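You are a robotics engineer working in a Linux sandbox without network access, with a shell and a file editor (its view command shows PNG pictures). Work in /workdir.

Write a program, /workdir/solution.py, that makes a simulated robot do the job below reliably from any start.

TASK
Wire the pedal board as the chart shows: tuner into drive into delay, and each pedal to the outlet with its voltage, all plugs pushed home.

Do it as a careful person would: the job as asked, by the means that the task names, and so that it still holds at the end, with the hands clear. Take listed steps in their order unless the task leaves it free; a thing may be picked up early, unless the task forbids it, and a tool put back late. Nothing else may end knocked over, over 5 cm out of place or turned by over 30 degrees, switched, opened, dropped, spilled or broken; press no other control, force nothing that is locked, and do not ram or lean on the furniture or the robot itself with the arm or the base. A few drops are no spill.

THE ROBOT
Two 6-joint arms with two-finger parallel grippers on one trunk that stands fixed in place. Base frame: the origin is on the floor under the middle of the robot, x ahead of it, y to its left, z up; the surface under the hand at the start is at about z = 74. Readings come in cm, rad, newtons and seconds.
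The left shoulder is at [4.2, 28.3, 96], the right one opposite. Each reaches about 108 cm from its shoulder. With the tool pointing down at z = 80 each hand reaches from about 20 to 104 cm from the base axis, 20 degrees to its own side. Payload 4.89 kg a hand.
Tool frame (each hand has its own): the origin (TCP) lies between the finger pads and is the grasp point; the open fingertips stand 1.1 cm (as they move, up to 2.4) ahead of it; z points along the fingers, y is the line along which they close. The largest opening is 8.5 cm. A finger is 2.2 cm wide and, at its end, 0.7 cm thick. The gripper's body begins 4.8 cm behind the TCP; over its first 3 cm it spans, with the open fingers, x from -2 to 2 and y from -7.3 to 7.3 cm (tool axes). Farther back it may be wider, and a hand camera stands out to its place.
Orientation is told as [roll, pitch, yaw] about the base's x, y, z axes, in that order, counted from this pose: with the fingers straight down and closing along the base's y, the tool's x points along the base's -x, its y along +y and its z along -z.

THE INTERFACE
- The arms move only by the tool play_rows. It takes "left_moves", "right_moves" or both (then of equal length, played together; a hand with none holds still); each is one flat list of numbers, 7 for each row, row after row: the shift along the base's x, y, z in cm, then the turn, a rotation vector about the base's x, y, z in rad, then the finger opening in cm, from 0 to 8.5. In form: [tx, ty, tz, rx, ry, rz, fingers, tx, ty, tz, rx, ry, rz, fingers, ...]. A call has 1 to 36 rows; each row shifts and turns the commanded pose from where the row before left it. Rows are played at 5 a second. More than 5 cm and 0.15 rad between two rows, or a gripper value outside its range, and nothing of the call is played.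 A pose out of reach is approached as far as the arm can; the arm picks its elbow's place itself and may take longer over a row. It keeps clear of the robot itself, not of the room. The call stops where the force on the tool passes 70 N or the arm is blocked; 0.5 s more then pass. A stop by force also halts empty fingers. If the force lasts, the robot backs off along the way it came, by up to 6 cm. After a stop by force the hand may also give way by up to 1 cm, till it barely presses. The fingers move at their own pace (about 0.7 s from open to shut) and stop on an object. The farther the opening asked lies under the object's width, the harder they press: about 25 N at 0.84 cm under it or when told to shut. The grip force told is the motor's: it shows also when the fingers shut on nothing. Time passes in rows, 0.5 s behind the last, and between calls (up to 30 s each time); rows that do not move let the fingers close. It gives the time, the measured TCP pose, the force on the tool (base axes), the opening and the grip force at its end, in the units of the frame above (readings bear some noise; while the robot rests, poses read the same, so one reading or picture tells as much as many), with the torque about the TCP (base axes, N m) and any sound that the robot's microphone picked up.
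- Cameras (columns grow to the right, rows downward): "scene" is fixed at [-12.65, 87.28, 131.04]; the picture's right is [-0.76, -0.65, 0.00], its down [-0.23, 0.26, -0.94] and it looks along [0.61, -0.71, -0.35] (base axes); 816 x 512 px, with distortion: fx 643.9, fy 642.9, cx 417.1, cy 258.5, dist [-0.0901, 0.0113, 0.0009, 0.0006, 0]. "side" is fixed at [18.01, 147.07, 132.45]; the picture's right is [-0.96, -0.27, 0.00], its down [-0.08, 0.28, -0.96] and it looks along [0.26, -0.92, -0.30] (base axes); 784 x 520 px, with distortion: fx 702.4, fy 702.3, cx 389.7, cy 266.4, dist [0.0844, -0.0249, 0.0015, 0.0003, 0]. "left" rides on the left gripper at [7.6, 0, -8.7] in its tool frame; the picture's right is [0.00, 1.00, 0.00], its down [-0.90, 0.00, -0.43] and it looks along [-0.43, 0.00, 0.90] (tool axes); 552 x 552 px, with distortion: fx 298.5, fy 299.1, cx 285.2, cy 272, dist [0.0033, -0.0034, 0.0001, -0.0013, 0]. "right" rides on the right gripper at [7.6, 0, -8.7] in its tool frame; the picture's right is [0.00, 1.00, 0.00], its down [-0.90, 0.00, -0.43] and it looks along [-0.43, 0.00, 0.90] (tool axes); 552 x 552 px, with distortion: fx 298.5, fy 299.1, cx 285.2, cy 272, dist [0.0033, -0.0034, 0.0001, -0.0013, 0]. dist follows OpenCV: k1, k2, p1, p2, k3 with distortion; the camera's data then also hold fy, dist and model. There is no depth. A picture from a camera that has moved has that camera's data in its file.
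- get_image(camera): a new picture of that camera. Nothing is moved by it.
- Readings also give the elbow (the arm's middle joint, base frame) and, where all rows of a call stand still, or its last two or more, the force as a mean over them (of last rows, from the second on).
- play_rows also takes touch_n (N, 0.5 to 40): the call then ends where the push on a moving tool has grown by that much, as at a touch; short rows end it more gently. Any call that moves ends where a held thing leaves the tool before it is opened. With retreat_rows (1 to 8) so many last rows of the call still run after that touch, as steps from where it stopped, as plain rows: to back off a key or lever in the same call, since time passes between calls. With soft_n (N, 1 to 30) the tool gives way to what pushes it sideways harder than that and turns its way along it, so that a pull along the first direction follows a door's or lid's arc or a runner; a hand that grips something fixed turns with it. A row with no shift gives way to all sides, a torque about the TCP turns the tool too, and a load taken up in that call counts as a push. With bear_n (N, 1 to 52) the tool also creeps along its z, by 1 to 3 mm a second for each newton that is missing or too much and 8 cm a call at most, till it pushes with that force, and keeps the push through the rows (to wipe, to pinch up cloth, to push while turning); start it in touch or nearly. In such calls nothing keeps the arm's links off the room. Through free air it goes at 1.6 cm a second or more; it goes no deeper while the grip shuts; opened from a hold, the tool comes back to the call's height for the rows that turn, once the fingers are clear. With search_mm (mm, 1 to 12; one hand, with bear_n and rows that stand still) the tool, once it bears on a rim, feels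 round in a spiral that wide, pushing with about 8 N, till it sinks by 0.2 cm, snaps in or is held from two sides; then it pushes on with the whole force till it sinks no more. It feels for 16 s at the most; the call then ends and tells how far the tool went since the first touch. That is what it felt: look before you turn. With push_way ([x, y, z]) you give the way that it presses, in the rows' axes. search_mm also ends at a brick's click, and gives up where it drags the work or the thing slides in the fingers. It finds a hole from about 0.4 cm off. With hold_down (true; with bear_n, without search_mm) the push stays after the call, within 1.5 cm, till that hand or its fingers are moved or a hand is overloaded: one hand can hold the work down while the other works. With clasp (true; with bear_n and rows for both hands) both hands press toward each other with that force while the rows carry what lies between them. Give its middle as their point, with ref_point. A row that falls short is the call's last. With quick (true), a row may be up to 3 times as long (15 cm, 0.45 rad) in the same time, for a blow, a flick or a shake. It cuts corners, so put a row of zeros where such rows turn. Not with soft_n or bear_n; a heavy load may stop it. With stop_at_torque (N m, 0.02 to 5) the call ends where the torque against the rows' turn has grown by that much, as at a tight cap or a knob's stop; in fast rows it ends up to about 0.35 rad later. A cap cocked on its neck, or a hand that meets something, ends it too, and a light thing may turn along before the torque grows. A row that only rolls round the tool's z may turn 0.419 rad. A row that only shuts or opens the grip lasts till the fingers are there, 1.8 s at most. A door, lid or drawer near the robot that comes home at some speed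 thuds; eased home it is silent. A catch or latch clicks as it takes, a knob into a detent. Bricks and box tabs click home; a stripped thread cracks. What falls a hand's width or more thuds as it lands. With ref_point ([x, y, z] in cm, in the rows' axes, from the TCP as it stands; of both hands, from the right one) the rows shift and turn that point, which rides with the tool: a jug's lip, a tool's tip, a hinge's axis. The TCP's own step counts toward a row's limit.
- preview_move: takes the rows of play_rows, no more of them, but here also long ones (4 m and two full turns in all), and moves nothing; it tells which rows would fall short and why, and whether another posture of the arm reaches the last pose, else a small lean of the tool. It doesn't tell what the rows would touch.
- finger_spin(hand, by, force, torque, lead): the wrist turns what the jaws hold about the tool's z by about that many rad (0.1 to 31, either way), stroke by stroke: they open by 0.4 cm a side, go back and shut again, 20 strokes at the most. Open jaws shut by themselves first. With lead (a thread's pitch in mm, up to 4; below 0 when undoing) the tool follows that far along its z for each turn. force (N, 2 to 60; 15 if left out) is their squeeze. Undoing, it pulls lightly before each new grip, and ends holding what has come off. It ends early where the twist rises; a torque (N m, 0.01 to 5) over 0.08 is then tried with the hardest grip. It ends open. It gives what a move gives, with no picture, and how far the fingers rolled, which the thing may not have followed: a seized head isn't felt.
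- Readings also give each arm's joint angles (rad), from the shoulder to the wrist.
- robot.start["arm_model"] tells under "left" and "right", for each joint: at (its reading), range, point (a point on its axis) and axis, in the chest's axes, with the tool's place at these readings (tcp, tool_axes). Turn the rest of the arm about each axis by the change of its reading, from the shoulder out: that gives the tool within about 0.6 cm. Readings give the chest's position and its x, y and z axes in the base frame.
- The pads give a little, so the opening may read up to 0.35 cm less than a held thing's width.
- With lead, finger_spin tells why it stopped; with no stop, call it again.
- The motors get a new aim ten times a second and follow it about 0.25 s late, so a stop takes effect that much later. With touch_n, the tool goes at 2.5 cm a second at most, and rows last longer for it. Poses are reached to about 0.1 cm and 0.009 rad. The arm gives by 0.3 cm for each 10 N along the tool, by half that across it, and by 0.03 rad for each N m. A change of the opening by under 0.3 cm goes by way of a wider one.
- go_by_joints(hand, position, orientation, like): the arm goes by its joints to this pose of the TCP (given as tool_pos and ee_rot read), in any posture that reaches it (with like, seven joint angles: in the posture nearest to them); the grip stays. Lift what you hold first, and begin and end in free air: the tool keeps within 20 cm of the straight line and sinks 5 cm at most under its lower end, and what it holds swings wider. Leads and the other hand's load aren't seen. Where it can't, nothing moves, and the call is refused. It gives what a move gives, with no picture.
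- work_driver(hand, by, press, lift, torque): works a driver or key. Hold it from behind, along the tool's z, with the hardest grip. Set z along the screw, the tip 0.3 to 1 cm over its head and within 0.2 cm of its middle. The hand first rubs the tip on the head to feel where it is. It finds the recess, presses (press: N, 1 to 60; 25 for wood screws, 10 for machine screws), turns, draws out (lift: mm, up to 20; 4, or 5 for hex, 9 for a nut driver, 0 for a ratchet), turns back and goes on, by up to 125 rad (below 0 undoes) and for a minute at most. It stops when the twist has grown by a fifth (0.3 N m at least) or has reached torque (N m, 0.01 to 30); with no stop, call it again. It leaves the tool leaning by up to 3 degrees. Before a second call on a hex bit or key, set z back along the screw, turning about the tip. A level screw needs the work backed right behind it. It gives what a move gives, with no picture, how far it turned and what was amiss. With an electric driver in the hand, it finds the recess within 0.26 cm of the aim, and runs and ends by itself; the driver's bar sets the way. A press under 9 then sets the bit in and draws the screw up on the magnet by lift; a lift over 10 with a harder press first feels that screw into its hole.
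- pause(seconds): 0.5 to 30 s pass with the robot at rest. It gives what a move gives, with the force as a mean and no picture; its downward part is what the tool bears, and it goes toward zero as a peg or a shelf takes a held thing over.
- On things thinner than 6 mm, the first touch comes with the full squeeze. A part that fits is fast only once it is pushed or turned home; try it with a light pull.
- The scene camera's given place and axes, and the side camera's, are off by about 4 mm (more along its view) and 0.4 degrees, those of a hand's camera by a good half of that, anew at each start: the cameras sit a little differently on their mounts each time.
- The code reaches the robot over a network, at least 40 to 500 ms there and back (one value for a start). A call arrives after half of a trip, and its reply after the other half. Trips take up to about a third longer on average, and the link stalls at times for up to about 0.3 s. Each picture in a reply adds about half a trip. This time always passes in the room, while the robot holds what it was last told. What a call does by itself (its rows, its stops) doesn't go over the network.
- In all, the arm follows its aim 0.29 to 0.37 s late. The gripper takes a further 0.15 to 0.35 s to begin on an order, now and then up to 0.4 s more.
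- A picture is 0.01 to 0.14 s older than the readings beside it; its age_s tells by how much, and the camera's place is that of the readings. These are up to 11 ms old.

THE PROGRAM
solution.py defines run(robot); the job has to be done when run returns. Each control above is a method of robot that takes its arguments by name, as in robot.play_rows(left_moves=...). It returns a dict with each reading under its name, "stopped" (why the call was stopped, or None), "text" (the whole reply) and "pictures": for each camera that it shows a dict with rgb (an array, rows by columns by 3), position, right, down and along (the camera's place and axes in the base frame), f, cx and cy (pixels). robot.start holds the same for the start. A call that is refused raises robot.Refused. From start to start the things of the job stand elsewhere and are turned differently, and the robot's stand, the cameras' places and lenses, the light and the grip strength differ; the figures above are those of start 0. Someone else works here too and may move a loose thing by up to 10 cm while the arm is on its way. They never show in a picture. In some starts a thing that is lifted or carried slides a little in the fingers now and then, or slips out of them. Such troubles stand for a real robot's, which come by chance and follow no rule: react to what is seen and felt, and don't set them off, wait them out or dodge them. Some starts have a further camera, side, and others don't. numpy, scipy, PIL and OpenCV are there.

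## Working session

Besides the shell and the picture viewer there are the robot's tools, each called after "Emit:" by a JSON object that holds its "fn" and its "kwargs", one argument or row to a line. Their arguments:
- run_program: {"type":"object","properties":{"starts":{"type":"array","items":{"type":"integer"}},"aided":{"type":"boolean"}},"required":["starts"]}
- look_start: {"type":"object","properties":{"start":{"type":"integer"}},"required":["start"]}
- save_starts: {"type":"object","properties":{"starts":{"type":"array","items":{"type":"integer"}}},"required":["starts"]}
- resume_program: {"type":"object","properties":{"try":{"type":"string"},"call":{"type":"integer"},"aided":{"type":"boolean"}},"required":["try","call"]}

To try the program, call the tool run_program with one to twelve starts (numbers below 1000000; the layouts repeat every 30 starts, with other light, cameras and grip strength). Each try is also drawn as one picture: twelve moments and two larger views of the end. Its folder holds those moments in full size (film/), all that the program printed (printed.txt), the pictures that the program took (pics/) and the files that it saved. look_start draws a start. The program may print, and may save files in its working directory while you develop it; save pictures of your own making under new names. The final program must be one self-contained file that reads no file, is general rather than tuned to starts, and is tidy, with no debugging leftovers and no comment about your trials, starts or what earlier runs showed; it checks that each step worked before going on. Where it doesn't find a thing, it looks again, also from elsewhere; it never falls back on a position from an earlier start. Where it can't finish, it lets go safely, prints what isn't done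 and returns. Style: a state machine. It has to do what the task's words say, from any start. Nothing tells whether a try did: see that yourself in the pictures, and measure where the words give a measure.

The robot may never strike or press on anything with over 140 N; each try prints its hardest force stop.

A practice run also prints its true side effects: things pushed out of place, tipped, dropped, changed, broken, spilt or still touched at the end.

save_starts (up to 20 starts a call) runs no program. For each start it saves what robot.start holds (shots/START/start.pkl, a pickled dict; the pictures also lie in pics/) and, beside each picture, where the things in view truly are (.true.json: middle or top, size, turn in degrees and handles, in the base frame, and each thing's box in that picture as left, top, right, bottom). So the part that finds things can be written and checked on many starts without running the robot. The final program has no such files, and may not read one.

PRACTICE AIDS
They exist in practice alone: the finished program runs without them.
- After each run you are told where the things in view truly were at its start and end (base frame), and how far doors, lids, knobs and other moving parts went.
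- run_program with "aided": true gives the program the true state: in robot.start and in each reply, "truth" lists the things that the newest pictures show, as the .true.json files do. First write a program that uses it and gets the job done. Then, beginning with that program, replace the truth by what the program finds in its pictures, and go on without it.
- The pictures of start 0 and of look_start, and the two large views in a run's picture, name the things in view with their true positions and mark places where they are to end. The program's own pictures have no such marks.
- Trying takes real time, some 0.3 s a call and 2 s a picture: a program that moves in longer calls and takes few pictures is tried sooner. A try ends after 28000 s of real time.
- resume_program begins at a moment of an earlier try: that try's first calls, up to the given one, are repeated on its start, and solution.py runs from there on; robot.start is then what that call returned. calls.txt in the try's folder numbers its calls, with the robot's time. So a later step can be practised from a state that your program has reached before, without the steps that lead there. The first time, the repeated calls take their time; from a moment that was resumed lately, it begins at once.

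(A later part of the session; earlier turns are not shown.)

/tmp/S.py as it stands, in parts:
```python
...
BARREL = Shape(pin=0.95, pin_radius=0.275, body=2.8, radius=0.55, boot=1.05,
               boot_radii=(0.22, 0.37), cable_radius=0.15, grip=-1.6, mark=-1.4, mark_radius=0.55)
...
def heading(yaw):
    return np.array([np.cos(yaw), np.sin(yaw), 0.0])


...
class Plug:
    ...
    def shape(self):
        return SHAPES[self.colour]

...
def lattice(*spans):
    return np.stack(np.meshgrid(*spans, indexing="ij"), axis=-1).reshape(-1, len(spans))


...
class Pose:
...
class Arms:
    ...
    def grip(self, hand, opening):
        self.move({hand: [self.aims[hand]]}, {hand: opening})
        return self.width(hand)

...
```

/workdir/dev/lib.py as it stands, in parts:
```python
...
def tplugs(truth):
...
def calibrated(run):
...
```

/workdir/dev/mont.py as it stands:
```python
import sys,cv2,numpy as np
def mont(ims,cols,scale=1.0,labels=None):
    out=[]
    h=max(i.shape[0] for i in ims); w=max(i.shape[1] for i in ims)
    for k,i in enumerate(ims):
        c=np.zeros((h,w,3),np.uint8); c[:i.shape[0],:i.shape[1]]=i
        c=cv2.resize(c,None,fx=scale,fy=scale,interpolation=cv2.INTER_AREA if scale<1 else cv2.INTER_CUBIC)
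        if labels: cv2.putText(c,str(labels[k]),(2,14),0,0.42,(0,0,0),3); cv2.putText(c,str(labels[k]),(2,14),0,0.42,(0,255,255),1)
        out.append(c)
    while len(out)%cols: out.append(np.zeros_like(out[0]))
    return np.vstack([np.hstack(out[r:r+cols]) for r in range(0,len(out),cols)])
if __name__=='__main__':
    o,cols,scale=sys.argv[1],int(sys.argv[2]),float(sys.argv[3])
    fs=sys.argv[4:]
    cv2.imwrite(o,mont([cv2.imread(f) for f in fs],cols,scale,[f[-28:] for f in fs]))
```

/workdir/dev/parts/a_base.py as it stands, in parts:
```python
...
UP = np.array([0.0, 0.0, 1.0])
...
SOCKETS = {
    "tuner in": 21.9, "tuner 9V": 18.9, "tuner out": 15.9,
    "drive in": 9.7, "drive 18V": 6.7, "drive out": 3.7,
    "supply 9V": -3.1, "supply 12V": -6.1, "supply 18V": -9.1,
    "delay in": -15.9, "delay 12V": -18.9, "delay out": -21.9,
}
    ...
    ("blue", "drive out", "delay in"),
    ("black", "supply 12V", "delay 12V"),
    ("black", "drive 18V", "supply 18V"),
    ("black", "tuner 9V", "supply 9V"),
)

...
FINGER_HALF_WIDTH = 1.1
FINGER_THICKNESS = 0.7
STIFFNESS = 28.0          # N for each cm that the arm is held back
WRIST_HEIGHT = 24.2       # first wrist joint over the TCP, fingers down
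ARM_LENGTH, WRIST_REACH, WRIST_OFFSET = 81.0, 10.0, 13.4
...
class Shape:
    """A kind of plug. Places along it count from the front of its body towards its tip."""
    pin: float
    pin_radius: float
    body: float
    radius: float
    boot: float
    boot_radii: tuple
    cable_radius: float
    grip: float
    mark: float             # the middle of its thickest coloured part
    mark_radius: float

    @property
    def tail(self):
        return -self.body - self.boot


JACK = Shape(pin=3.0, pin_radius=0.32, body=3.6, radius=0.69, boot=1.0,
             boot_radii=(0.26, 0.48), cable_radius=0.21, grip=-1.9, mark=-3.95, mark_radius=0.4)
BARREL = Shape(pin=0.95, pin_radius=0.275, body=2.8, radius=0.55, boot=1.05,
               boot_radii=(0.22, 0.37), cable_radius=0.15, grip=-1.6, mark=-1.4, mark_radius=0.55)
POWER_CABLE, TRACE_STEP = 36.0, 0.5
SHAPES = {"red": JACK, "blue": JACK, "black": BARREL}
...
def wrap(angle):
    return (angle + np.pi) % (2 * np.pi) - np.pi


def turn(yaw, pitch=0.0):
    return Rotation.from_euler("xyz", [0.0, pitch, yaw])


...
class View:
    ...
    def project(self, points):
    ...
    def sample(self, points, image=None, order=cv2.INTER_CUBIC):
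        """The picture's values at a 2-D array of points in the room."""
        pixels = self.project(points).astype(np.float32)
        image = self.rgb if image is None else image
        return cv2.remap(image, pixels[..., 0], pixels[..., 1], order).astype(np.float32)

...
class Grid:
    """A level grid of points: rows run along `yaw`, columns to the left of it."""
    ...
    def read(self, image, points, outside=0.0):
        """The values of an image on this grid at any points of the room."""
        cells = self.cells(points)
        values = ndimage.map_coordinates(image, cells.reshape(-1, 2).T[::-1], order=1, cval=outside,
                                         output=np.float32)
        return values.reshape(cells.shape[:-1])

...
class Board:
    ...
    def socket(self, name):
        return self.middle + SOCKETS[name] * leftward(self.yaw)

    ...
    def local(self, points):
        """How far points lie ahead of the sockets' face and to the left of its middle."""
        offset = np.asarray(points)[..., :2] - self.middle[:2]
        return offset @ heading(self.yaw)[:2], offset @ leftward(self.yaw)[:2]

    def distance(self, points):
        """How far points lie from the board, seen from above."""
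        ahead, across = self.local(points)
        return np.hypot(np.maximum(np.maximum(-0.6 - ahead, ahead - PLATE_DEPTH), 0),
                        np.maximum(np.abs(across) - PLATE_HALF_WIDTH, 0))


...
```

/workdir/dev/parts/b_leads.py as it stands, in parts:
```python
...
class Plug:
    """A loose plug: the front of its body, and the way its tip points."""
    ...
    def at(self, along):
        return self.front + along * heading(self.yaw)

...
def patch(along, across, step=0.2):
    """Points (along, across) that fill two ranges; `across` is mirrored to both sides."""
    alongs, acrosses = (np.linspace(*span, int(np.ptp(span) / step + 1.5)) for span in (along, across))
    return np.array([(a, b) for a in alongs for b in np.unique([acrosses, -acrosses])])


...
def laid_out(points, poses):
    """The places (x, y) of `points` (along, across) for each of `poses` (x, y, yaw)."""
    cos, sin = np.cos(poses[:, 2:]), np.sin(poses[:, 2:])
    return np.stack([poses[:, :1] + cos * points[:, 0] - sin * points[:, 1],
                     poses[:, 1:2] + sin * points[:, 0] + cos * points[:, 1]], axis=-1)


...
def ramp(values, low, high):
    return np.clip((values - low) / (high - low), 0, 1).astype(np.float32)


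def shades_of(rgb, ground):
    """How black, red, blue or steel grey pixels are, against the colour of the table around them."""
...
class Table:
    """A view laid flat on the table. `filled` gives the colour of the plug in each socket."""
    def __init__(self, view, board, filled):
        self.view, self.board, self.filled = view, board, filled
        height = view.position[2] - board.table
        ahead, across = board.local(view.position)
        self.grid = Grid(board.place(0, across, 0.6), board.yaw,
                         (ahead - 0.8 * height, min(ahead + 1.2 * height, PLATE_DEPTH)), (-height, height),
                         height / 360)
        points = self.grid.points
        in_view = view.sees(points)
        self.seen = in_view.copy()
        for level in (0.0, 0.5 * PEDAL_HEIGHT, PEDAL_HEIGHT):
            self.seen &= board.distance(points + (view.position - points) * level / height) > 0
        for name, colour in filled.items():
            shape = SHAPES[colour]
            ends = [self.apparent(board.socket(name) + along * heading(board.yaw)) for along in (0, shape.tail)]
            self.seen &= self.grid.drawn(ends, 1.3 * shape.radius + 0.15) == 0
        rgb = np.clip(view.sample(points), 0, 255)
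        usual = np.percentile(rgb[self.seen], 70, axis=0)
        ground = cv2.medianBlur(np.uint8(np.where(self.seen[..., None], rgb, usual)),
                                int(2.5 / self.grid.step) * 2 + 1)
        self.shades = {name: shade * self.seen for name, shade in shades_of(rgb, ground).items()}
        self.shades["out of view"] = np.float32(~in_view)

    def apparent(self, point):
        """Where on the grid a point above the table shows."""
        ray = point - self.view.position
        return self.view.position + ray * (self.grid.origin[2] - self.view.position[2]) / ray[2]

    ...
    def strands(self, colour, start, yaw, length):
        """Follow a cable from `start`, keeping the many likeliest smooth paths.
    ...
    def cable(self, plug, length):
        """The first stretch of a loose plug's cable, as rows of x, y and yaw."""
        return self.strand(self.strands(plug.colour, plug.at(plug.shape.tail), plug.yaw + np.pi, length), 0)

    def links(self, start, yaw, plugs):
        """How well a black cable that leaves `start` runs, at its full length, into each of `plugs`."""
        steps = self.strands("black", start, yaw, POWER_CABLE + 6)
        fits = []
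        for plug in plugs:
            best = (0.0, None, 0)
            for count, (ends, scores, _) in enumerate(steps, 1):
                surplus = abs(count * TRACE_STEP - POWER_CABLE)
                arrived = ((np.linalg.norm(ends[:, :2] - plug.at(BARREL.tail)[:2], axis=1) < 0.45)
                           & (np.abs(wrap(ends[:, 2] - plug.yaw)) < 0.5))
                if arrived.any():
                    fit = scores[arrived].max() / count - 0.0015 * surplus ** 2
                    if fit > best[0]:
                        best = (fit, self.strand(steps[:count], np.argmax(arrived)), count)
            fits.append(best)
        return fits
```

View /workdir/dev/m1.png

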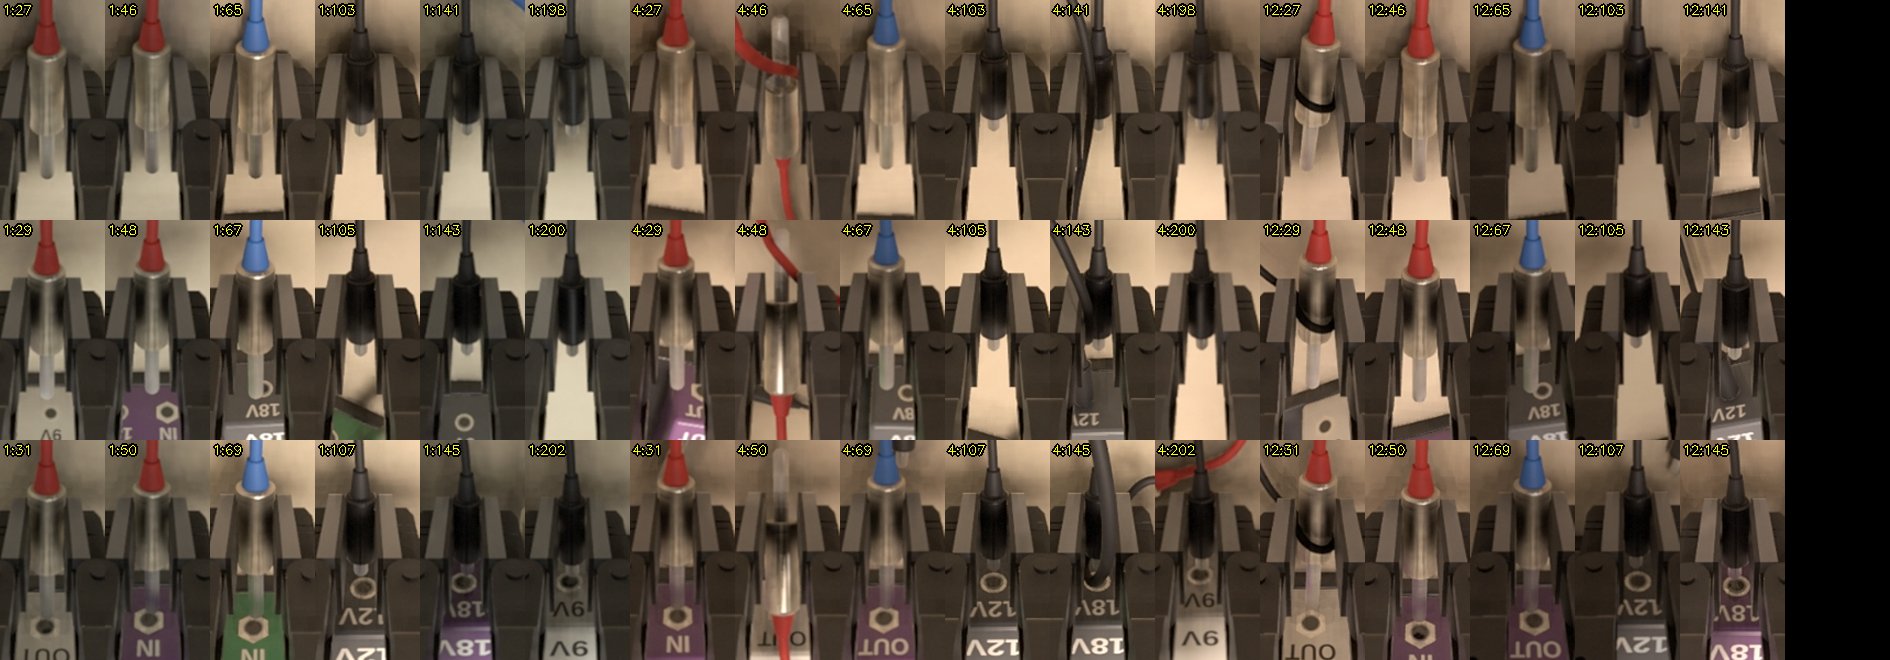

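```bash
cd /workdir; cat > dev/parts/b_seat.py <<'E'


def outline(shape):
    """Edges of a held plug that its hand's camera sees: arcs of points, each with its outward way."""
    def rim(along, radius, angles, way):
        points = np.column_stack([np.full(len(angles), along), radius * np.sin(angles), radius * np.cos(angles)])
        return points, np.tile(way, (len(angles), 1))

    spread = np.linspace(-0.8, 0.8, 7)
    round_tip = np.column_stack([0.64 * np.cos(spread), np.sin(spread), 0.77 * np.cos(spread)])
    arcs = [([shape.pin - shape.pin_radius, 0, 0] + shape.pin_radius * round_tip, round_tip),
            rim(0.0, shape.radius, np.array([-0.9, -0.75, -0.6, 0.6, 0.75, 0.9]), [0.7, 0, 0.7])]
    if shape is JACK:
        return arcs + [rim(-shape.body, shape.boot_radius, spread, [0.9, 0, 0.4])]
    return arcs + [rim(-shape.body, shape.radius, np.array([-2.1, -1.95, 1.95, 2.1]), [-0.9, 0, -0.4])]


def find_held(view, hand_pose, shape, drop):
    """How a plug sits in the fingers: its shift (ahead, left, up), its pitch, and how sure that is.

    The shift is counted from a level grip at the usual place, with the axis `drop` under the TCP.
    """
    image = np.log(cv2.GaussianBlur(view.rgb.astype(np.float32), (0, 0), 0.8) + 20)
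    frame = turn(hand_pose.yaw, hand_pose.pitch).as_matrix()

    def contrasts(seats):
        pitched = Rotation.from_euler("y", seats[:, 3:]).as_matrix()
        for points, ways in outline(shape):
            sides = [view.sample(hand_pose.position + (np.einsum("sij,pj->spi", pitched, side - [shape.grip, 0, 0])
                                                       + seats[:, None, :3] - drop * UP) @ frame.T, image,
                                 cv2.INTER_LINEAR) for side in (points - 0.07 * ways, points + 0.07 * ways)]
            yield np.tanh(np.linalg.norm(np.mean(sides[0] - sides[1], axis=1), axis=1) / 0.6)

    seat = np.zeros(4)
    for counts, size in (((12, 1, 6, 6), (0.08, 0.08, 0.12, 0.06)), ((3, 2, 3, 3), (0.04, 0.04, 0.04, 0.02))):
        seats = seat + lattice(*[np.arange(-count, count + 1) for count in counts]) * size
        edges = np.array(list(contrasts(seats)))
        best = np.argmax(edges.sum(axis=0) - 0.12 * np.linalg.norm(seats / [0.4, 0.15, 0.25, 0.12], axis=1))
        seat = seats[best]
    return seat[:3], seat[3], edges[:, best]
E
python3 - <<'E'
s=open('/workdir/dev/parts/a_base.py').read()
s=s.replace("boot_radii: tuple","boot_radius: float").replace("boot_radii=(0.26, 0.48)","boot_radius=0.48").replace("boot_radii=(0.22, 0.37)","boot_radius=0.37")
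open('/workdir/dev/parts/a_base.py','w').write(s)
E
cat > dev/t10.py <<'E'
import sys; sys.path.insert(0,'/workdir/dev')
from lib import *
import time
np.set_printoptions(precision=2,suppress=True,linewidth=150)
ims=[];E={}
for r in ('004_start1','004_start4','004_start12'):
    V,b=calibrated(r); k=0
    for v in V:
        h=v['hand']; R=v['reading']; w=R[h+'_gripper_width']
        if w>2 or w<0.9: continue
        tool=np.array(R[h+'_tool_pos']); z=tool[2]-74
        kind='grip' if z<3.5 else 'pre' if z<7 else 'lift'
        p=min(tplugs(v['truth']),key=lambda p:np.linalg.norm(p['c']-tool)); sh=SHAPES[p['col']]
        hp=Pose(tool,R[h+'_ee_rot'][2],R[h+'_ee_rot'][1]); drop=2.48-sh.radius
        t=time.time(); shift,pitch,edges=find_held(v['view'],hp,sh,drop); t=time.time()-t
        Rm=Rotation.from_euler('xyz',R[h+'_ee_rot']); tc=Rm.inv().apply(p['c']-tool)+drop*UP; lever=(sh.pin+sh.tail)/2-sh.grip
        ec=shift+lever*np.array([np.cos(pitch),0,-np.sin(pitch)])
        E.setdefault((kind,sh is JACK),[]).append([*(ec-tc),np.degrees(pitch),p['tilt']-90,*edges])
        if kind!='pre' and (abs(ec-tc).max()>0.2 or abs(pitch)>0.05): print(r[9:],v['n'],kind,p['col'],shift,round(np.degrees(pitch)),'true',tc-[lever,0,0],p['tilt'],edges,w)
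        if kind=='grip' or (kind=='lift' and len(ims)%2):
            im=cv2.resize(np.uint8(255*(v['view'].rgb[250:450,240:335,::-1]/255)**0.75),None,fx=2,fy=2,interpolation=cv2.INTER_CUBIC)
            for pts,_ in outline(sh):
                q=v['view'].project(tool+turn(hp.yaw,hp.pitch).apply(turn(0,pitch).apply(pts-[sh.grip,0,0])+shift-drop*UP))
                for x,y in (q-[240,250])*2+0.5: cv2.circle(im,(round(x),round(y)),1,(0,255,0),-1)
            ims.append((im,f"{r[9:]}:{v['n']}"))
print(t)
for k,e in E.items(): e=np.array(e); print(k,len(e),np.median(e,axis=0),1.48*np.median(abs(e-np.median(e,axis=0)),axis=0))
sel=ims[1::3][:20]
cv2.imwrite('dev/m1.png',mont([x[0] for x in sel],10,1,[x[1] for x in sel]))
E
python3 dev/t10.py
```

```text
1 29 lift red [0.28 0.   0.52] -22 true [ 0.   -0.01  0.05] 90 [0.75 0.97 0.88] 1.4
1 103 grip black [-0.16  0.    0.08] -5 true [-0.    0.01  0.12] 90 [0.78 0.98 0.4 ] 1.16
1 162 lift black [ 0.16 -0.04  0.  ] -3 true [0.14 0.03 0.02] 96 [0.76 0.98 0.99] 1.17
1 198 grip black [0.04 0.   0.52] 19 true [0.08 0.02 0.1 ] 90 [0.85 0.71 0.49] 1.14
4 29 lift red [0.12 0.   0.  ] 2 true [-0.11  0.05 -0.08] 90 [0.95 0.83 0.86] 1.43
4 46 grip red [ 0.44  0.04 -0.16] 10 true [ 0.    0.06 -0.35] 90 [0.64 0.01 0.71] 1.39
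4 48 lift red [1.   0.   0.32] 11 true [-0.03  0.05 -0.15] 63 [0.88 0.03 0.94] 1.37
4 84 grip blue [ 0.    0.   -0.04] 3 true [ 0.03 -0.01 -0.09] 90 [0.12 0.95 0.86] 1.32
4 103 grip black [ 0.16  0.   -0.12] 3 true [ 0.02  0.01 -0.01] 90 [0.7  0.94 0.55] 1.16
4 124 lift black [-0.4   0.04  0.64] 17 true [-0.03  0.04  0.02] 90 [0.86 0.87 0.94] 1.12
4 143 lift black [0.08 0.   0.12] -5 true [-0.03  0.01 -0.  ] 90 [0.97 0.86 0.99] 1.16
4 160 grip black [-0.48  0.    0.  ] 17 true [-0.2  -0.   -0.43] 90 [0.9  0.69 0.46] 1.08
4 162 lift black [-0.52  0.    0.04] 17 true [-0.25  0.01 -0.4 ] 89 [0.94 0.89 0.88] 1.08
4 198 grip black [ 0.12 -0.04  0.28] 19 true [ 0.06  0.02 -0.02] 90 [0.83 0.79 0.52] 1.11
12 27 grip red [-0.48  0.   -0.36] 15 true [-0.26 -0.03 -0.22] 90 [0.24 0.93 0.71] 1.54
12 48 lift red [ 0.2   0.   -0.16] 0 true [ 0.02 -0.01  0.04] 90 [0.62 0.78 0.86] 1.34
12 67 lift blue [0.04 0.   0.32] 3 true [-0.05  0.02 -0.01] 90 [0.85 0.9  0.91] 1.42
12 124 lift black [-0.2   0.    0.32] 15 true [-0.08 -0.04  0.04] 90 [0.93 0.74 0.89] 1.18
12 162 lift black [ 0.12  0.04 -0.28] -7 true [-0.    0.   -0.05] 95 [0.86 0.86 0.92] 1.17
12 195 grip black [0.16 0.04 0.12] 21 true [-0.16 -0.03  0.11] 90 [0.92 0.89 0.32] 1.12
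0.10774636268615723
('grip', True) 12 [ 0.09  0.01 -0.05  1.15  0.    0.81  0.37  0.87] [0.06 0.02 0.04 0.85 0.   0.15 0.45 0.07]
('lift', True) 12 [0.06 0.01 0.04 0.   0.   0.88 0.73 0.85] [0.11 0.03 0.09 0.85 0.   0.11 0.21 0.09]
('pre', True) 12 [0.23 0.02 0.05 0.   0.   0.81 0.88 0.89] [0.2  0.05 0.15 0.85 0.   0.12 0.06 0.03]
('grip', False) 17 [ 0.03 -0.02 -0.03  1.15  0.    0.73  0.87  0.55] [0.12 0.03 0.13 3.39 0.   0.13 0.14 0.27]
('lift', False) 17 [ 0.06  0.   -0.05  2.29  0.    0.86  0.97  0.97] [0.07 0.04 0.1  1.7  0.   0.12 0.02 0.03]
('pre', False) 17 [  0.03  -0.06   0.45 -10.31   0.     0.91   0.74   0.71] [ 0.27  0.05  0.37 10.18  0.    0.04  0.1   0.16]
```

View /workdir/dev/m1.png

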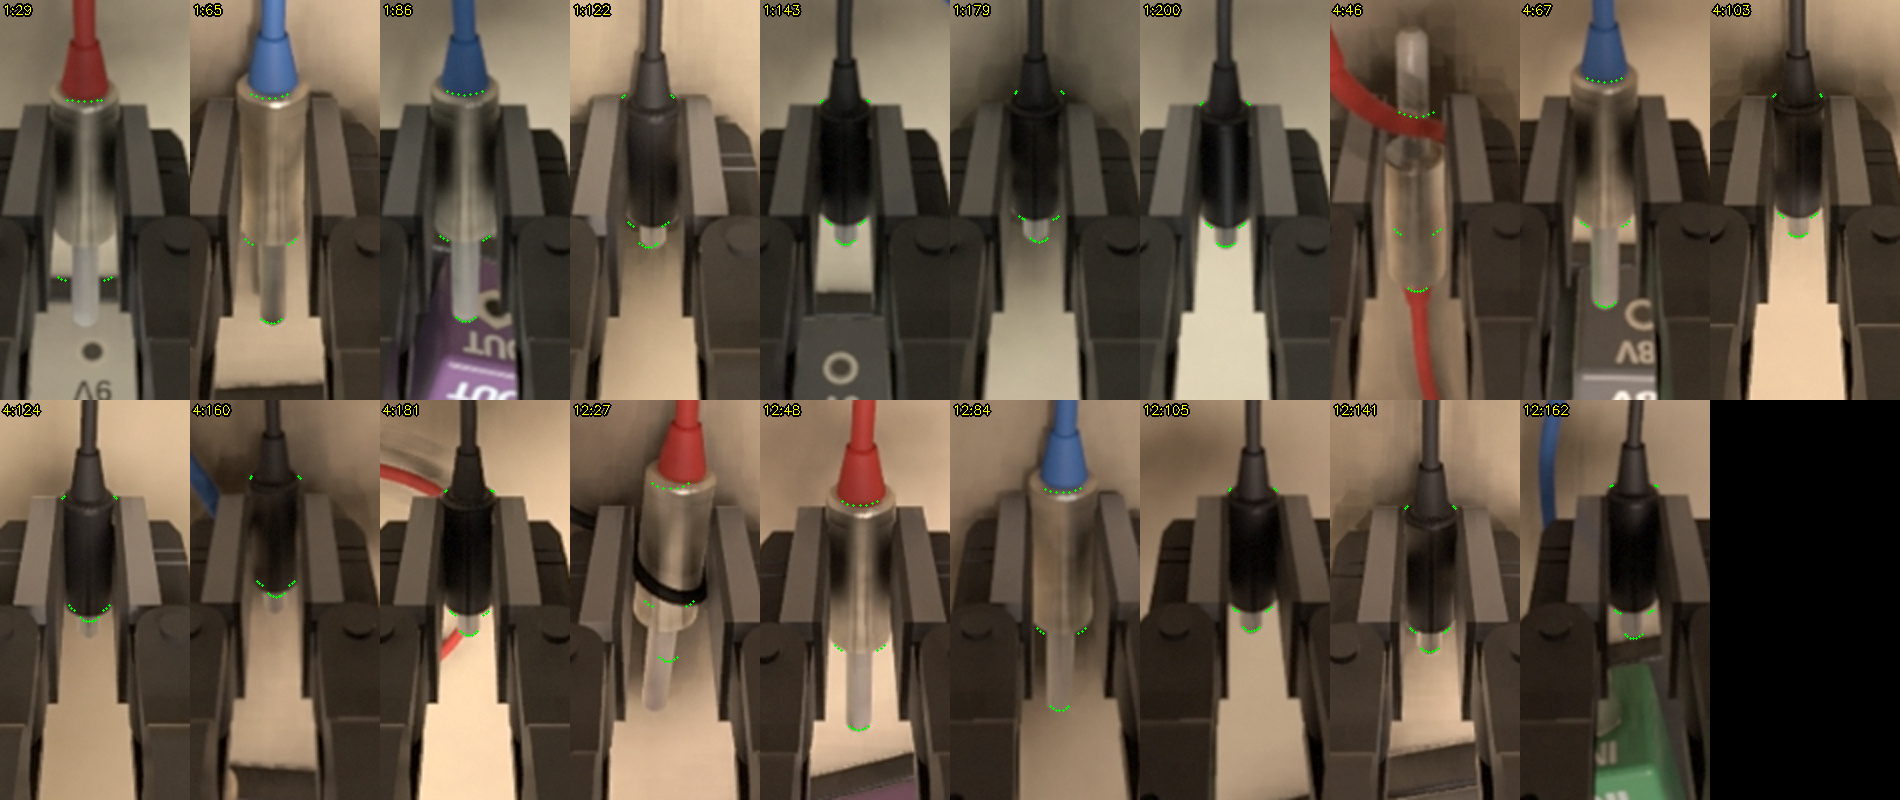

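```bash
cd /workdir; python3 - <<'E'
s=open('dev/parts/b_seat.py').read()
a=s.index('    spread = np.linspace'); b=s.index('def find_held')
s=s[:a]+'''    spread = np.linspace(-0.8, 0.8, 7)
    if shape is BARREL:
        return [rim(0.0, shape.radius, spread, [0.7, 0, 0.7]),
                rim(-shape.body, shape.radius, np.array([-2.1, -1.95, 1.95, 2.1]), [-0.9, 0, -0.4])]
    round_tip = np.column_stack([0.64 * np.cos(spread), np.sin(spread), 0.77 * np.cos(spread)])
    return [([shape.pin - shape.pin_radius, 0, 0] + shape.pin_radius * round_tip, round_tip),
            rim(-shape.body, shape.boot_radius, spread, [0.9, 0, 0.4])]


'''+s[b:]
s=s.replace("axis=1) / 0.6)","axis=1) / 1.0)").replace("[0.4, 0.15, 0.25, 0.12]","[0.4, 0.15, 0.3, 0.1]").replace("- 0.12 * np.linalg","- 0.08 * np.linalg")
open('dev/parts/b_seat.py','w').write(s)
E
python3 dev/t10.py
```

```text
1 29 lift red [0.2  0.12 0.28] -8 true [ 0.   -0.01  0.05] 90 [0.82 0.66] 1.4
1 46 grip red [-0.12  0.    0.12] 2 true [-0.02 -0.02 -0.19] 90 [0.75 0.73] 1.32
1 65 grip blue [ 0.32 -0.04 -0.24] 0 true [ 0.11 -0.   -0.03] 90 [0.85 0.61] 1.4
1 67 lift blue [0.2  0.   0.16] 3 true [ 0.05 -0.02 -0.08] 90 [0.8  0.79] 1.4
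1 103 grip black [-0.16  0.    0.12] -5 true [-0.    0.01  0.12] 90 [0.89 0.24] 1.16
1 105 lift black [ 0.16 -0.04 -0.08] 2 true [ 0.03 -0.08  0.13] 90 [0.91 0.96] 1.16
1 124 lift black [ 0.2  -0.04 -0.08] 3 true [ 0.03 -0.02  0.09] 90 [0.95 0.83] 1.12
1 141 grip black [ 0.28  0.   -0.16] 6 true [-0.03  0.    0.04] 90 [0.88 0.32] 1.14
1 143 lift black [ 0.16  0.   -0.04] 6 true [-0.02 -0.01  0.04] 90 [0.93 0.93] 1.14
1 160 grip black [ 0.24  0.04 -0.24] 6 true [ 0.08  0.   -0.17] 92 [0.9  0.63] 1.17
1 181 lift black [ 0.12  0.   -0.16] 6 true [-0.03 -0.01 -0.07] 90 [0.94 0.81] 1.13
1 198 grip black [ 0.28  0.   -0.12] 3 true [0.08 0.02 0.1 ] 90 [0.77 0.42] 1.14
1 200 lift black [0.2 0.  0. ] 5 true [ 0.1  -0.03  0.02] 91 [0.92 0.91] 1.14
4 27 grip red [-0.08 -0.04  0.64] -17 true [-0.13 -0.02 -0.05] 90 [0.87 0.75] 1.43
4 46 grip red [ 0.48  0.04 -0.2 ] 10 true [ 0.    0.06 -0.35] 90 [0.43 0.49] 1.39
4 48 lift red [ 0.68 -0.12  0.72] 13 true [-0.03  0.05 -0.15] 63 [0.78 0.78] 1.37
4 86 lift blue [ 0.2   0.   -0.04] 3 true [ 0.05 -0.02 -0.14] 90 [0.48 0.77] 1.32
4 103 grip black [ 0.16  0.   -0.12] 7 true [ 0.02  0.01 -0.01] 90 [0.89 0.38] 1.16
4 105 lift black [ 0.12  0.   -0.12] 5 true [0.02 0.03 0.04] 90 [0.91 0.96] 1.16
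4 122 grip black [ 0.08  0.   -0.16] 3 true [ 0.   -0.04 -0.01] 90 [0.79 0.74] 1.12
4 124 lift black [ 0.12  0.04 -0.12] 6 true [-0.03  0.04  0.02] 90 [0.9  0.78] 1.12
4 143 lift black [ 0.12  0.04 -0.16] 5 true [-0.03  0.01 -0.  ] 90 [0.87 0.91] 1.16
4 160 grip black [-0.28 -0.12 -0.4 ] 5 true [-0.2  -0.   -0.43] 90 [0.8  0.44] 1.08
4 162 lift black [-0.12 -0.04 -0.56] 7 true [-0.25  0.01 -0.4 ] 89 [0.93 0.81] 1.08
4 179 grip black [-0.04  0.   -0.04] 3 true [-0.03  0.02  0.01] 90 [0.82 0.22] 1.1
4 181 lift black [ 0.08  0.04 -0.16] 5 true [-0.06 -0.06 -0.02] 90 [0.96 0.84] 1.1
4 198 grip black [ 0.24  0.   -0.2 ] 5 true [ 0.06  0.02 -0.02] 90 [0.81 0.29] 1.11
4 200 lift black [ 0.16  0.   -0.12] 5 true [ 0.1   0.03 -0.06] 90 [0.93 0.92] 1.11
12 27 grip red [-0.28  0.16  0.  ] -1 true [-0.26 -0.03 -0.22] 90 [0.05 0.71] 1.54
12 29 lift red [-0.44  0.04 -0.04] 3 true [-0.25  0.   -0.35] 90 [0.83 0.69] 1.51
12 46 grip red [ 0.28  0.   -0.2 ] 0 true [ 0.04 -0.05  0.06] 90 [0.52 0.73] 1.34
12 48 lift red [0.48 0.04 0.12] -6 true [ 0.02 -0.01  0.04] 90 [0.87 0.76] 1.34
12 65 grip blue [0.08 0.   0.24] 3 true [-0.06 -0.01  0.06] 90 [0.72 0.64] 1.42
12 67 lift blue [0.04 0.   0.32] 3 true [-0.05  0.02 -0.01] 90 [0.64 0.73] 1.42
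12 86 lift blue [0.12 0.   0.16] 3 true [-0.04  0.   -0.03] 90 [0.4  0.72] 1.36
12 105 lift black [ 0.08  0.   -0.12] 6 true [-0.06  0.03 -0.04] 90 [0.94 0.86] 1.15
12 122 grip black [ 0.04 -0.04 -0.12] 1 true [-0.11 -0.05  0.1 ] 90 [0.8  0.65] 1.18
12 124 lift black [ 0.12  0.   -0.16] 3 true [-0.08 -0.04  0.04] 90 [0.93 0.77] 1.18
12 141 grip black [ 0.2   0.   -0.12] 3 true [0.03 0.01 0.1 ] 90 [0.88 0.51] 1.16
12 143 lift black [ 0.16  0.   -0.08] 3 true [0.03 0.01 0.09] 89 [0.88 0.94] 1.16
12 162 lift black [ 0.04  0.   -0.12] 3 true [-0.    0.   -0.05] 95 [0.94 0.84] 1.17
12 195 grip black [ 0.04  0.   -0.12] 5 true [-0.16 -0.03  0.11] 90 [0.83 0.45] 1.12
12 197 lift black [ 0.    0.   -0.12] 3 true [-0.15  0.03  0.08] 90 [0.95 0.89] 1.12
0.0859830379486084
('grip', True) 12 [ 0.13  0.   -0.03  0.57  0.    0.68  0.7 ] [0.14 0.03 0.17 0.85 0.   0.24 0.06]
('lift', True) 12 [0.14 0.02 0.15 2.29 0.   0.78 0.74] [0.09 0.04 0.16 2.54 0.   0.06 0.06]
('pre', True) 12 [ 0.2   0.    0.39 -4.01  0.    0.81  0.74] [0.13 0.06 0.21 1.7  0.   0.06 0.08]
('grip', False) 17 [ 0.14 -0.01 -0.16  3.44  0.    0.82  0.45] [0.09 0.06 0.11 1.7  0.   0.07 0.17]
('lift', False) 17 [ 0.14 -0.   -0.16  4.58  0.    0.93  0.89] [0.02 0.04 0.08 1.7  0.   0.02 0.08]
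('pre', False) 17 [ 0.16 -0.02 -0.16  4.58  0.    0.67  0.56] [0.12 0.04 0.07 1.7  0.   0.05 0.08]
```

```bash
cd /workdir; cat > dev/parts/b_seat.py <<'E'


def outline(shape):
    """A front and a rear edge of a held plug, as its hand's camera sees them: points and normals."""
    def rim(along, radius, angles, normal):
        points = np.column_stack([np.full(len(angles), along), radius * np.sin(angles), radius * np.cos(angles)])
        return points, np.tile(normal, (len(angles), 1))

    spread = np.linspace(-0.8, 0.8, 7)
    if shape is BARREL:
        return [rim(0.0, shape.radius, spread, [0.7, 0, 0.7]),
                rim(-shape.body, shape.radius, np.array([-2.1, -1.95, 1.95, 2.1]), [-0.9, 0, -0.4])]
    round_tip = np.column_stack([0.64 * np.cos(spread), np.sin(spread), 0.77 * np.cos(spread)])
    return [([shape.pin - shape.pin_radius, 0, 0] + shape.pin_radius * round_tip, round_tip),
            rim(-shape.body, shape.boot_radius, spread, [0.9, 0, 0.4])]


def find_held(view, front, yaw, shape):
    """How a held plug is off its expected place: ahead, up, and its tip's rise for each cm; or None."""
    image = np.log(cv2.GaussianBlur(view.rgb[..., 1].astype(np.float32), (0, 0), 0.8) + 20)
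    shifts = lattice(np.arange(-1.5, 1.51, 0.03), [-0.06, 0.0, 0.06], [0.0])
    seen, effects, cs = [], [], []
    for points, normals in outline(shape):
        inner, outer = (view.sample(front + (shifts[:, None] + points + side * normals) @ turn(yaw).as_matrix().T,
                                    image, cv2.INTER_LINEAR) for side in (-0.07, 0.07))
        contrast = np.mean(outer - inner, axis=1)
        best = np.argmax(contrast * (1 - 0.3 * np.abs(shifts[:, 0])))
        ray = front + turn(yaw).apply(points.mean(axis=0)) - view.position
        run = ray @ heading(yaw) / -ray[2]
        seen.append(shifts[best, 0]); cs.append(contrast[best])
        effects.append([1.0, run, run * (points[:, 0].mean() - shape.grip)])
    return np.array(seen), np.array(effects), np.array(cs)
E
cat > dev/t10.py <<'E'
import sys; sys.path.insert(0,'/workdir/dev')
from lib import *
np.set_printoptions(precision=2,suppress=True,linewidth=150)
E={}
for r in ('004_start1','004_start4','004_start12'):
    V,b=calibrated(r); k=0
    for v in V:
        h=v['hand']; R=v['reading']; w=R[h+'_gripper_width']
        if w>2 or w<0.9: continue
        tool=np.array(R[h+'_tool_pos']); z=tool[2]-74
        kind='grip' if z<3.5 else 'pre' if z<7 else 'lift'
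        p=min(tplugs(v['truth']),key=lambda p:np.linalg.norm(p['c']-tool)); sh=SHAPES[p['col']]
        yaw=R[h+'_ee_rot'][2]; drop=2.48-sh.radius
        u,M,c=find_held(v['view'],tool-sh.grip*heading(yaw)-drop*UP,yaw,sh)
        tc=turn(yaw).inv().apply(p['c']-tool)+drop*UP; lever=(sh.pin+sh.tail)/2-sh.grip
        tu=M@[tc[0]-lever,tc[2],0]
        if p['tilt']==90: E.setdefault((kind,sh is JACK),[]).append([*(u-tu),*c])
        if kind=='lift': print(r[9:],v['n'],p['col'],u,tu,p['tilt'],c)
for k,e in E.items(): e=np.array(e); print(k,len(e),np.median(e,axis=0),1.48*np.median(abs(e-np.median(e,axis=0)),axis=0))
E
python3 dev/t10.py
```

```text
1 29 red [1.35 0.15] [0.06 0.03] 90 [0.52 0.63]
1 48 red [0.63 0.  ] [-0.15 -0.05] 90 [0.24 0.66]
1 67 blue [0.48 0.21] [-0.05 -0.  ] 90 [0.51 0.45]
1 86 blue [1.5  0.06] [-0.14 -0.11] 90 [0.48 0.46]
1 105 black [0.03 0.15] [0.13 0.09] 90 [0.89 1.17]
1 124 black [0.06 0.18] [0.12 0.09] 90 [1.05 0.69]
1 143 black [0.   0.21] [ 0.01 -0.01] 90 [0.98 0.99]
1 162 black [0.15 0.18] [0.16 0.15] 96 [1.05 1.24]
1 181 black [-0.15  0.09] [-0.1  -0.08] 90 [1.02 0.65]
1 200 black [0.09 0.24] [0.13 0.12] 91 [0.93 0.89]
4 29 red [ 0.27 -0.06] [-0.21 -0.16] 90 [0.02 0.71]
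4 48 red [1.5  0.39] [-0.21 -0.12] 63 [0.23 0.13]
4 67 blue [ 1.5  -0.12] [-0.16 -0.13] 90 [0.1  0.45]
4 86 blue [-0.15  0.09] [-0.12 -0.03] 90 [0.31 0.46]
4 105 black [-0.09  0.12] [0.06 0.05] 90 [0.92 1.2 ]
4 124 black [-0.12  0.09] [-0.01 -0.02] 90 [0.93 0.6 ]
4 143 black [-0.12  0.09] [-0.03 -0.03] 90 [0.8 0.9]
4 162 black [-0.72 -0.36] [-0.61 -0.49] 89 [1.  0.6]
4 181 black [-0.15  0.  ] [-0.08 -0.08] 90 [1.12 0.67]
4 200 black [-0.03  0.18] [0.05 0.07] 90 [0.96 0.95]
12 29 red [ 0.   -0.39] [-0.68 -0.46] 90 [0.55 0.61]
12 48 red [0.   0.15] [0.07 0.04] 90 [0.28 0.69]
12 67 blue [1.02 0.12] [-0.07 -0.06] 90 [0.22 0.43]
12 86 blue [0.   0.12] [-0.07 -0.05] 90 [0.25 0.39]
12 105 black [-0.15  0.09] [-0.1  -0.09] 90 [1.01 0.78]
12 124 black [-0.09  0.06] [-0.05 -0.06] 90 [0.94 0.59]
12 143 black [0.   0.15] [0.09 0.06] 89 [0.8  1.01]
12 162 black [-0.12  0.  ] [-0.04 -0.03] 95 [1.01 0.7 ]
12 197 black [-0.18 -0.03] [-0.08 -0.11] 90 [1.06 0.84]
('grip', True) 12 [0.01 0.12 0.4  0.48] [0.08 0.04 0.24 0.09]
('lift', True) 11 [0.68 0.12 0.28 0.46] [0.9  0.07 0.26 0.11]
('pre', True) 11 [1.01 0.13 0.69 0.47] [0.07 0.05 0.14 0.1 ]
('grip', False) 15 [-0.08  0.07  0.7   0.27] [0.04 0.07 0.13 0.13]
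('lift', False) 12 [-0.07  0.11  0.97  0.81] [0.04 0.05 0.07 0.22]
('pre', False) 12 [-0.07  0.15  0.51  0.37] [0.1  0.05 0.1  0.07]
```

```bash
cd /workdir; cat > dev/parts/b_seat.py <<'E'


def outline(shape):
    """A plug's front and rear edge as seen from behind and above: their points and normals."""
    def rim(along, radius, angles, normal):
        points = np.column_stack([np.full(len(angles), along), radius * np.sin(angles), radius * np.cos(angles)])
        return points, np.tile(normal, (len(angles), 1))

    spread = np.linspace(-0.8, 0.8, 7)
    if shape is BARREL:
        return (rim(0.0, shape.radius, spread, [0.7, 0, 0.7]),
                rim(-shape.body, shape.radius, np.array([-2.1, -1.95, 1.95, 2.1]), [-0.9, 0, -0.4]))
    dome = np.column_stack([0.64 * np.cos(spread), np.sin(spread), 0.77 * np.cos(spread)])
    return (([shape.pin - shape.pin_radius, 0, 0] + shape.pin_radius * dome, dome),
            rim(-shape.body, shape.boot_radius, spread, [0.9, 0, 0.4]))


def find_edge(view, front, yaw, edge, span):
    """How far ahead of its expected place an edge of a plug shows, within `span`; and its contrast."""
    points, normals = edge
    warm = np.log(cv2.GaussianBlur(view.rgb[..., :2].mean(axis=2).astype(np.float32), (0, 0), 0.8) + 20)
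    shifts = lattice(np.arange(*span, 0.03), [-0.06, 0.0, 0.06], [0.0])
    inner, outer = (view.sample(front + (shifts[:, None] + points + side * normals) @ turn(yaw).as_matrix().T,
                                warm, cv2.INTER_LINEAR) for side in (-0.13, 0.01))
    contrast = np.mean(outer - inner, axis=1)
    best = np.argmax(contrast / (1 + 0.6 * np.abs(shifts[:, 0])))
    return shifts[best, 0], contrast[best]


def find_held(view, front, yaw, shape):
    """How far a held plug is off its expected place: ahead, up, and its slope. None if far off."""
    shifts, effects = [], []
    for edge in outline(shape):
        shift, contrast = find_edge(view, front, yaw, edge, (-1.5, 1.5))
        ray = front + turn(yaw).apply(edge[0].mean(axis=0)) - view.position
        run = ray @ heading(yaw) / -ray[2]
        if contrast > 0.12:
            shifts.append(shift)
            effects.append([1.0, run, run * (edge[0][:, 0].mean() - shape.grip)])
    if not shifts or np.max(np.abs(shifts)) > 1.3:
        return None
    if np.max(np.abs(shifts)) < 0.2:
        return np.zeros(3)
    effects, spread = np.array(effects), np.diag([0.3, 0.25, 0.05]) ** 2
    return spread @ effects.T @ np.linalg.solve(effects @ spread @ effects.T + 0.08 ** 2 * np.eye(len(shifts)), shifts)


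def find_gap(view, board, name, colour):
    """How far the plug in a socket stands out from home, or None if no plug shows there."""
    shape = SHAPES[colour]
    shift, contrast = find_edge(view, board.socket(name), board.yaw, outline(shape)[1], (-shape.pin, 0.3))
    grid = Grid(board.socket(name), board.yaw, (-9, -1), (-3, 3), 0.08)
    rgb = view.sample(grid.points)
    shade = shades_of(rgb, np.percentile(rgb.reshape(-1, 3), 70, axis=0))[colour]
    mark = np.array([[*(board.socket(name) + (shift + shape.mark) * heading(board.yaw))[:2], board.yaw]])
    present = grid.read(shade, laid_out(patch((-0.6, 0.1), (0.0, 0.25)), mark)).mean() > 0.4
    return -shift if present and contrast > 0.1 else None
E
python3 - <<'E'
s=open('/workdir/dev/parts/b_leads.py').read()
a=s.index('    def links(')
s=s[:a]+'''    def links(self, plug, others):
        """How well the black cable of `plug` runs, at its full length, into each of `others`."""
        steps = self.strands("black", plug.at(BARREL.tail), plug.yaw + np.pi, POWER_CABLE + 6)
        fits = np.zeros(len(others))
        for count, (ends, scores, _) in enumerate(steps, 1):
            for index, other in enumerate(others):
                arrived = ((np.linalg.norm(ends[:, :2] - other.at(BARREL.tail)[:2], axis=1) < 0.45)
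                           & (np.abs(wrap(ends[:, 2] - other.yaw)) < 0.5))
                if arrived.any():
                    fit = scores[arrived].max() / count - 0.003 * (count * TRACE_STEP - POWER_CABLE) ** 2
                    fits[index] = max(fits[index], fit)
        return fits

    def pairings(self, ends):
        """All ways to pair the ends of black leads, each with how well it fits; the best first."""
        fits = np.array([self.links(end, ends) for end in ends])
        scores = np.minimum([end.score for end in ends], 0.9)
        worth = np.maximum(fits, fits.T) - 0.5 + 0.5 * (scores[:, None] + scores - 1.8)

        def ways(left):
            if len(left) < 2:
                yield 0.0, ()
                return
            yield from ways(left[1:])
            for other in left[1:]:
                if worth[left[0], other] > 0:
                    for total, pairs in ways([index for index in left[1:] if index != other]):
                        yield total + worth[left[0], other], ((left[0], other), *pairs)

        return sorted(ways(list(range(len(ends)))), reverse=True)

    def partner(self, socket):
        """The loose plug of the black lead that is in `socket`, and by how much it beats others."""
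        tail = self.apparent(self.board.socket(socket) + BARREL.tail * heading(self.board.yaw))
        ends = [Plug("black", tail - BARREL.tail * heading(self.board.yaw), self.board.yaw, 1.0)]
        ends += self.loose["black"][:7]
        pairings = self.pairings(ends)
        totals = {}
        for total, pairs in pairings:
            totals.setdefault(dict(pairs).get(0), total)
        (best, total), *rest = totals.items()
        if best is not None:
            return ends[best], total - rest[0][1]
        single = [end for index, end in enumerate(ends)
                  if index and end.score > 0.8 and not any(index in pair for pair in pairings[0][1])
                  and np.linalg.norm(end.at(BARREL.tail) - tail) < POWER_CABLE]
        return (single[0], 0.0) if len(single) == 1 else (None, 0.0)

    def leads(self, colour):
        """The leads of one colour that show with both their plugs, the left plug first."""
        plugs = self.loose[colour][:8]
        if len(plugs) < 2:
            return []
        pairs = self.pairings(plugs)[0][1] if colour == "black" else [(0, 1)]
        return [sorted((plugs[index] for index in pair), key=lambda plug: -self.board.local(plug.front)[1])
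                for pair in pairs]

    def room(self, plug, cable):
        """How far each place is from anything but this plug and this stretch of its cable."""
        shape, drawn = plug.shape, self.grid.drawn
        own = (drawn([plug.at(shape.tail + 0.6), plug.at(-0.3)], shape.radius + 0.3)
               + drawn([plug.front, plug.at(shape.pin - 0.2)], shape.pin_radius + 0.35)
               + drawn([plug.at(shape.tail)[:2], *cable[:, :2]], shape.cable_radius + 0.4)) > 0
        things = (self.shades["thin"] > 0.5) & ~own
        for colour in ("red", "blue"):
            things |= (self.shades[colour] > 0.5) & ~(own & (colour == plug.colour))
        _, labels, stats, _ = cv2.connectedComponentsWithStats(np.uint8(things))
        things &= stats[labels, cv2.CC_STAT_AREA] * self.grid.step ** 2 > 0.15
        for other in sum(self.loose.values(), []):
            if other.score > 0.75 and plug.distance(other.at(other.shape.mark)) > 0.6:
                things |= drawn([other.at(0.5 - other.shape.body), other.at(-0.5)], other.shape.radius) > 0
        return cv2.distanceTransform(np.uint8(self.seen & ~things), cv2.DIST_L2, 3) * self.grid.step

    def clearance(self, room, poses, opening, shape=None):
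        """The room left around fingers that go down at `poses`, and around a plug between them."""
        places = [patch((-FINGER_HALF_WIDTH, FINGER_HALF_WIDTH), (0.0, opening / 2 + FINGER_THICKNESS), 0.25)]
        if shape:
            places += [patch((-shape.body - 0.2, 0.0), (0.0, shape.radius + 0.45), 0.3) - [shape.grip, 0],
                       patch((0.0, shape.pin + 0.3), (0.0, shape.pin_radius + 0.5), 0.3) - [shape.grip, 0]]
        clearance = self.grid.read(room, laid_out(np.vstack(places), poses)).min(axis=1)
        return np.where(self.hand_fits(poses), clearance, -1.0)

    def hand_fits(self, poses):
        """Whether the wider parts of a hand at table height keep off the pedals and seated plugs."""
        fits = self.board.distance(laid_out(patch((-1.3, 1.3), (0.0, 4.0), 0.7), poses)).min(axis=1) > 0
        ahead, across = self.board.local(laid_out(patch((-1.3, 1.3), (0.0, 2.6), 0.5), poses))
        for name, colour in self.filled.items():
            shape = SHAPES[colour]
            fits &= ~((ahead > shape.tail) & (np.abs(across - SOCKETS[name]) < shape.radius)).any(axis=1)
        return fits

    def is_free(self, plug):
        """Whether a plug can be gripped and lifted with nothing else in the fingers."""
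        room = self.room(plug, self.cable(plug, 5))
        clearance = self.clearance(room, plug.grip()[None], plug.shape.opening, plug.shape)[0]
        return clearance > 0.05 and abs(plug.yaw) < WRIST_TURN
'''
s=s.replace('''        self.shades["out of view"] = np.float32(~in_view)
''','''        self.shades["out of view"] = np.float32(~in_view)
        red = cv2.GaussianBlur(np.where(self.seen, rgb[..., 0], ground[..., 0]), (0, 0), 0.05 / self.grid.step) + 4
        disc = cv2.getStructuringElement(cv2.MORPH_ELLIPSE, (int(0.5 / self.grid.step) * 2 + 1,) * 2)
        self.shades["thin"] = ramp(1 - red / cv2.morphologyEx(red, cv2.MORPH_CLOSE, disc), 0.2, 0.45)
        self.loose = {colour: self.plugs(colour) for colour in SHAPES}
''')
s=s.replace('''    def distance(self, points):
        """How far points lie from the plug's''','''    def grip(self):
        """Where the fingers take it: x, y and yaw."""
        return np.array([*self.at(self.shape.grip)[:2], self.yaw])

    def distance(self, points):
        """How far points lie from the plug's''')
open('/workdir/dev/parts/b_leads.py','w').write(s)
s=open('/workdir/dev/parts/a_base.py').read()
s=s.replace('''        return -self.body - self.boot
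''','''        return -self.body - self.boot

    @property
    def opening(self):
        return 2 * self.radius + 0.75
''')
s=s.replace('''WRIST_HEIGHT = 24.2''','''WRIST_TURN = 2.4          # the largest yaw at which a hand is used
WRIST_HEIGHT = 24.2''')
s=s.replace('''    ("black", "supply 12V", "delay 12V"),
    ("black", "drive 18V", "supply 18V"),
''','''    ("black", "drive 18V", "supply 18V"),
    ("black", "supply 12V", "delay 12V"),
''')
open('/workdir/dev/parts/a_base.py','w').write(s)
E
cat > dev/t11.py <<'E'
import sys; sys.path.insert(0,'/workdir/dev')
from lib import *
np.set_printoptions(precision=2,suppress=True,linewidth=150)
ims=[]
for r in ('004_start1','004_start4','004_start12'):
    V,b=calibrated(r); gaps=[]
    for k,v in enumerate(V[10:],10):
        h=v['hand']; R=v['reading']; w=R[h+'_gripper_width']; tool=np.array(R[h+'_tool_pos'])
        if w<8 or tool[2]>90: continue
        tp=tplugs(v['truth']); filled={s:p['col'] for s in SOCKETS for p in tp if np.linalg.norm(p['front']-b.socket(s))<0.7}
        if V[k-1]['reading'][h+'_gripper_width']<2:
            for s in SOCKETS:
                if abs(b.socket(s)[1]-tool[1])<8:
                    col=filled.get(s,'black' if 'V' in s else 'red'); g=find_gap(v['view'],b,s,col)
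                    if s in filled or g is not None: gaps.append((s if s not in filled else col[:3],None if g is None else round(float(g),2)))
            continue
        tb=Table(v['view'],b,filled); yaw=R[h+'_ee_rot'][2]
        c=[p for p in sum(tb.loose.values(),[]) if p.distance(tool-4*heading(yaw))<1]
        if not c: print('none',r,v['n']); continue
        p=c[0]; room=tb.room(p,tb.cable(p,5)); cl=tb.clearance(room,p.grip()[None],p.shape.opening,p.shape)[0]
        g=Grid(p.front,p.yaw,(-8,5),(-4,4),0.06); im=np.uint8(np.clip(v['view'].sample(g.points),0,255))[...,::-1].copy()
        m=tb.grid.read(room,g.points)<0.03; im[m]=im[m]//2+np.uint8([0,127,0])
        ims.append((im[::-1,::-1],f"{r[9:]}:{v['n']} {p.score:.2f} {cl:.2f}"))
    print(gaps)
cv2.imwrite('dev/m1.png',mont([x[0] for x in ims],10,1.3,[x[1] for x in ims]))
E
export OMP_NUM_THREADS=1 OPENBLAS_NUM_THREADS=1; time python3 dev/t11.py
```

```text
[('red', -0.15), ('red', -0.15), ('red', -0.15), ('blu', -0.15), ('red', -0.18), ('blu', -0.12), ('bla', -0.1), ('blu', -0.15), ('bla', -0.1), ('red', -0.15), ('bla', -0.1), ('blu', -0.12), ('bla', -0.1), ('bla', -0.07), ('blu', -0.12), ('blu', -0.12), ('bla', -0.07), ('bla', -0.1), ('bla', -0.04), ('bla', -0.07), ('red', -0.18)]
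[('red', -0.15), ('red', -0.18), ('red', -0.15), ('blu', -0.09), ('blu', -0.15), ('bla', -0.1), ('blu', -0.15), ('bla', -0.07), ('supply 12V', -0.04), ('bla', 0.17), ('blu', -0.12), ('red', -0.18), ('bla', -0.1), ('blu', -0.06), ('blu', -0.12), ('bla', -0.07), ('supply 12V', -0.04), ('bla', 0.17), ('bla', -0.13)]
none 004_start12 187
[('red', 0.15), ('red', 0.09), ('red', -0.15), ('red', -0.18), ('blu', -0.15), ('blu', -0.15), ('bla', -0.1), ('blu', -0.12), ('bla', -0.07), ('red', -0.18), ('bla', -0.07), ('blu', -0.06), ('bla', -0.07), ('bla', -0.04), ('blu', -0.09), ('bla', -0.1), ('red', 0.06)]
real	0m35.271s
user	0m22.241s
sys	0m12.840s
```

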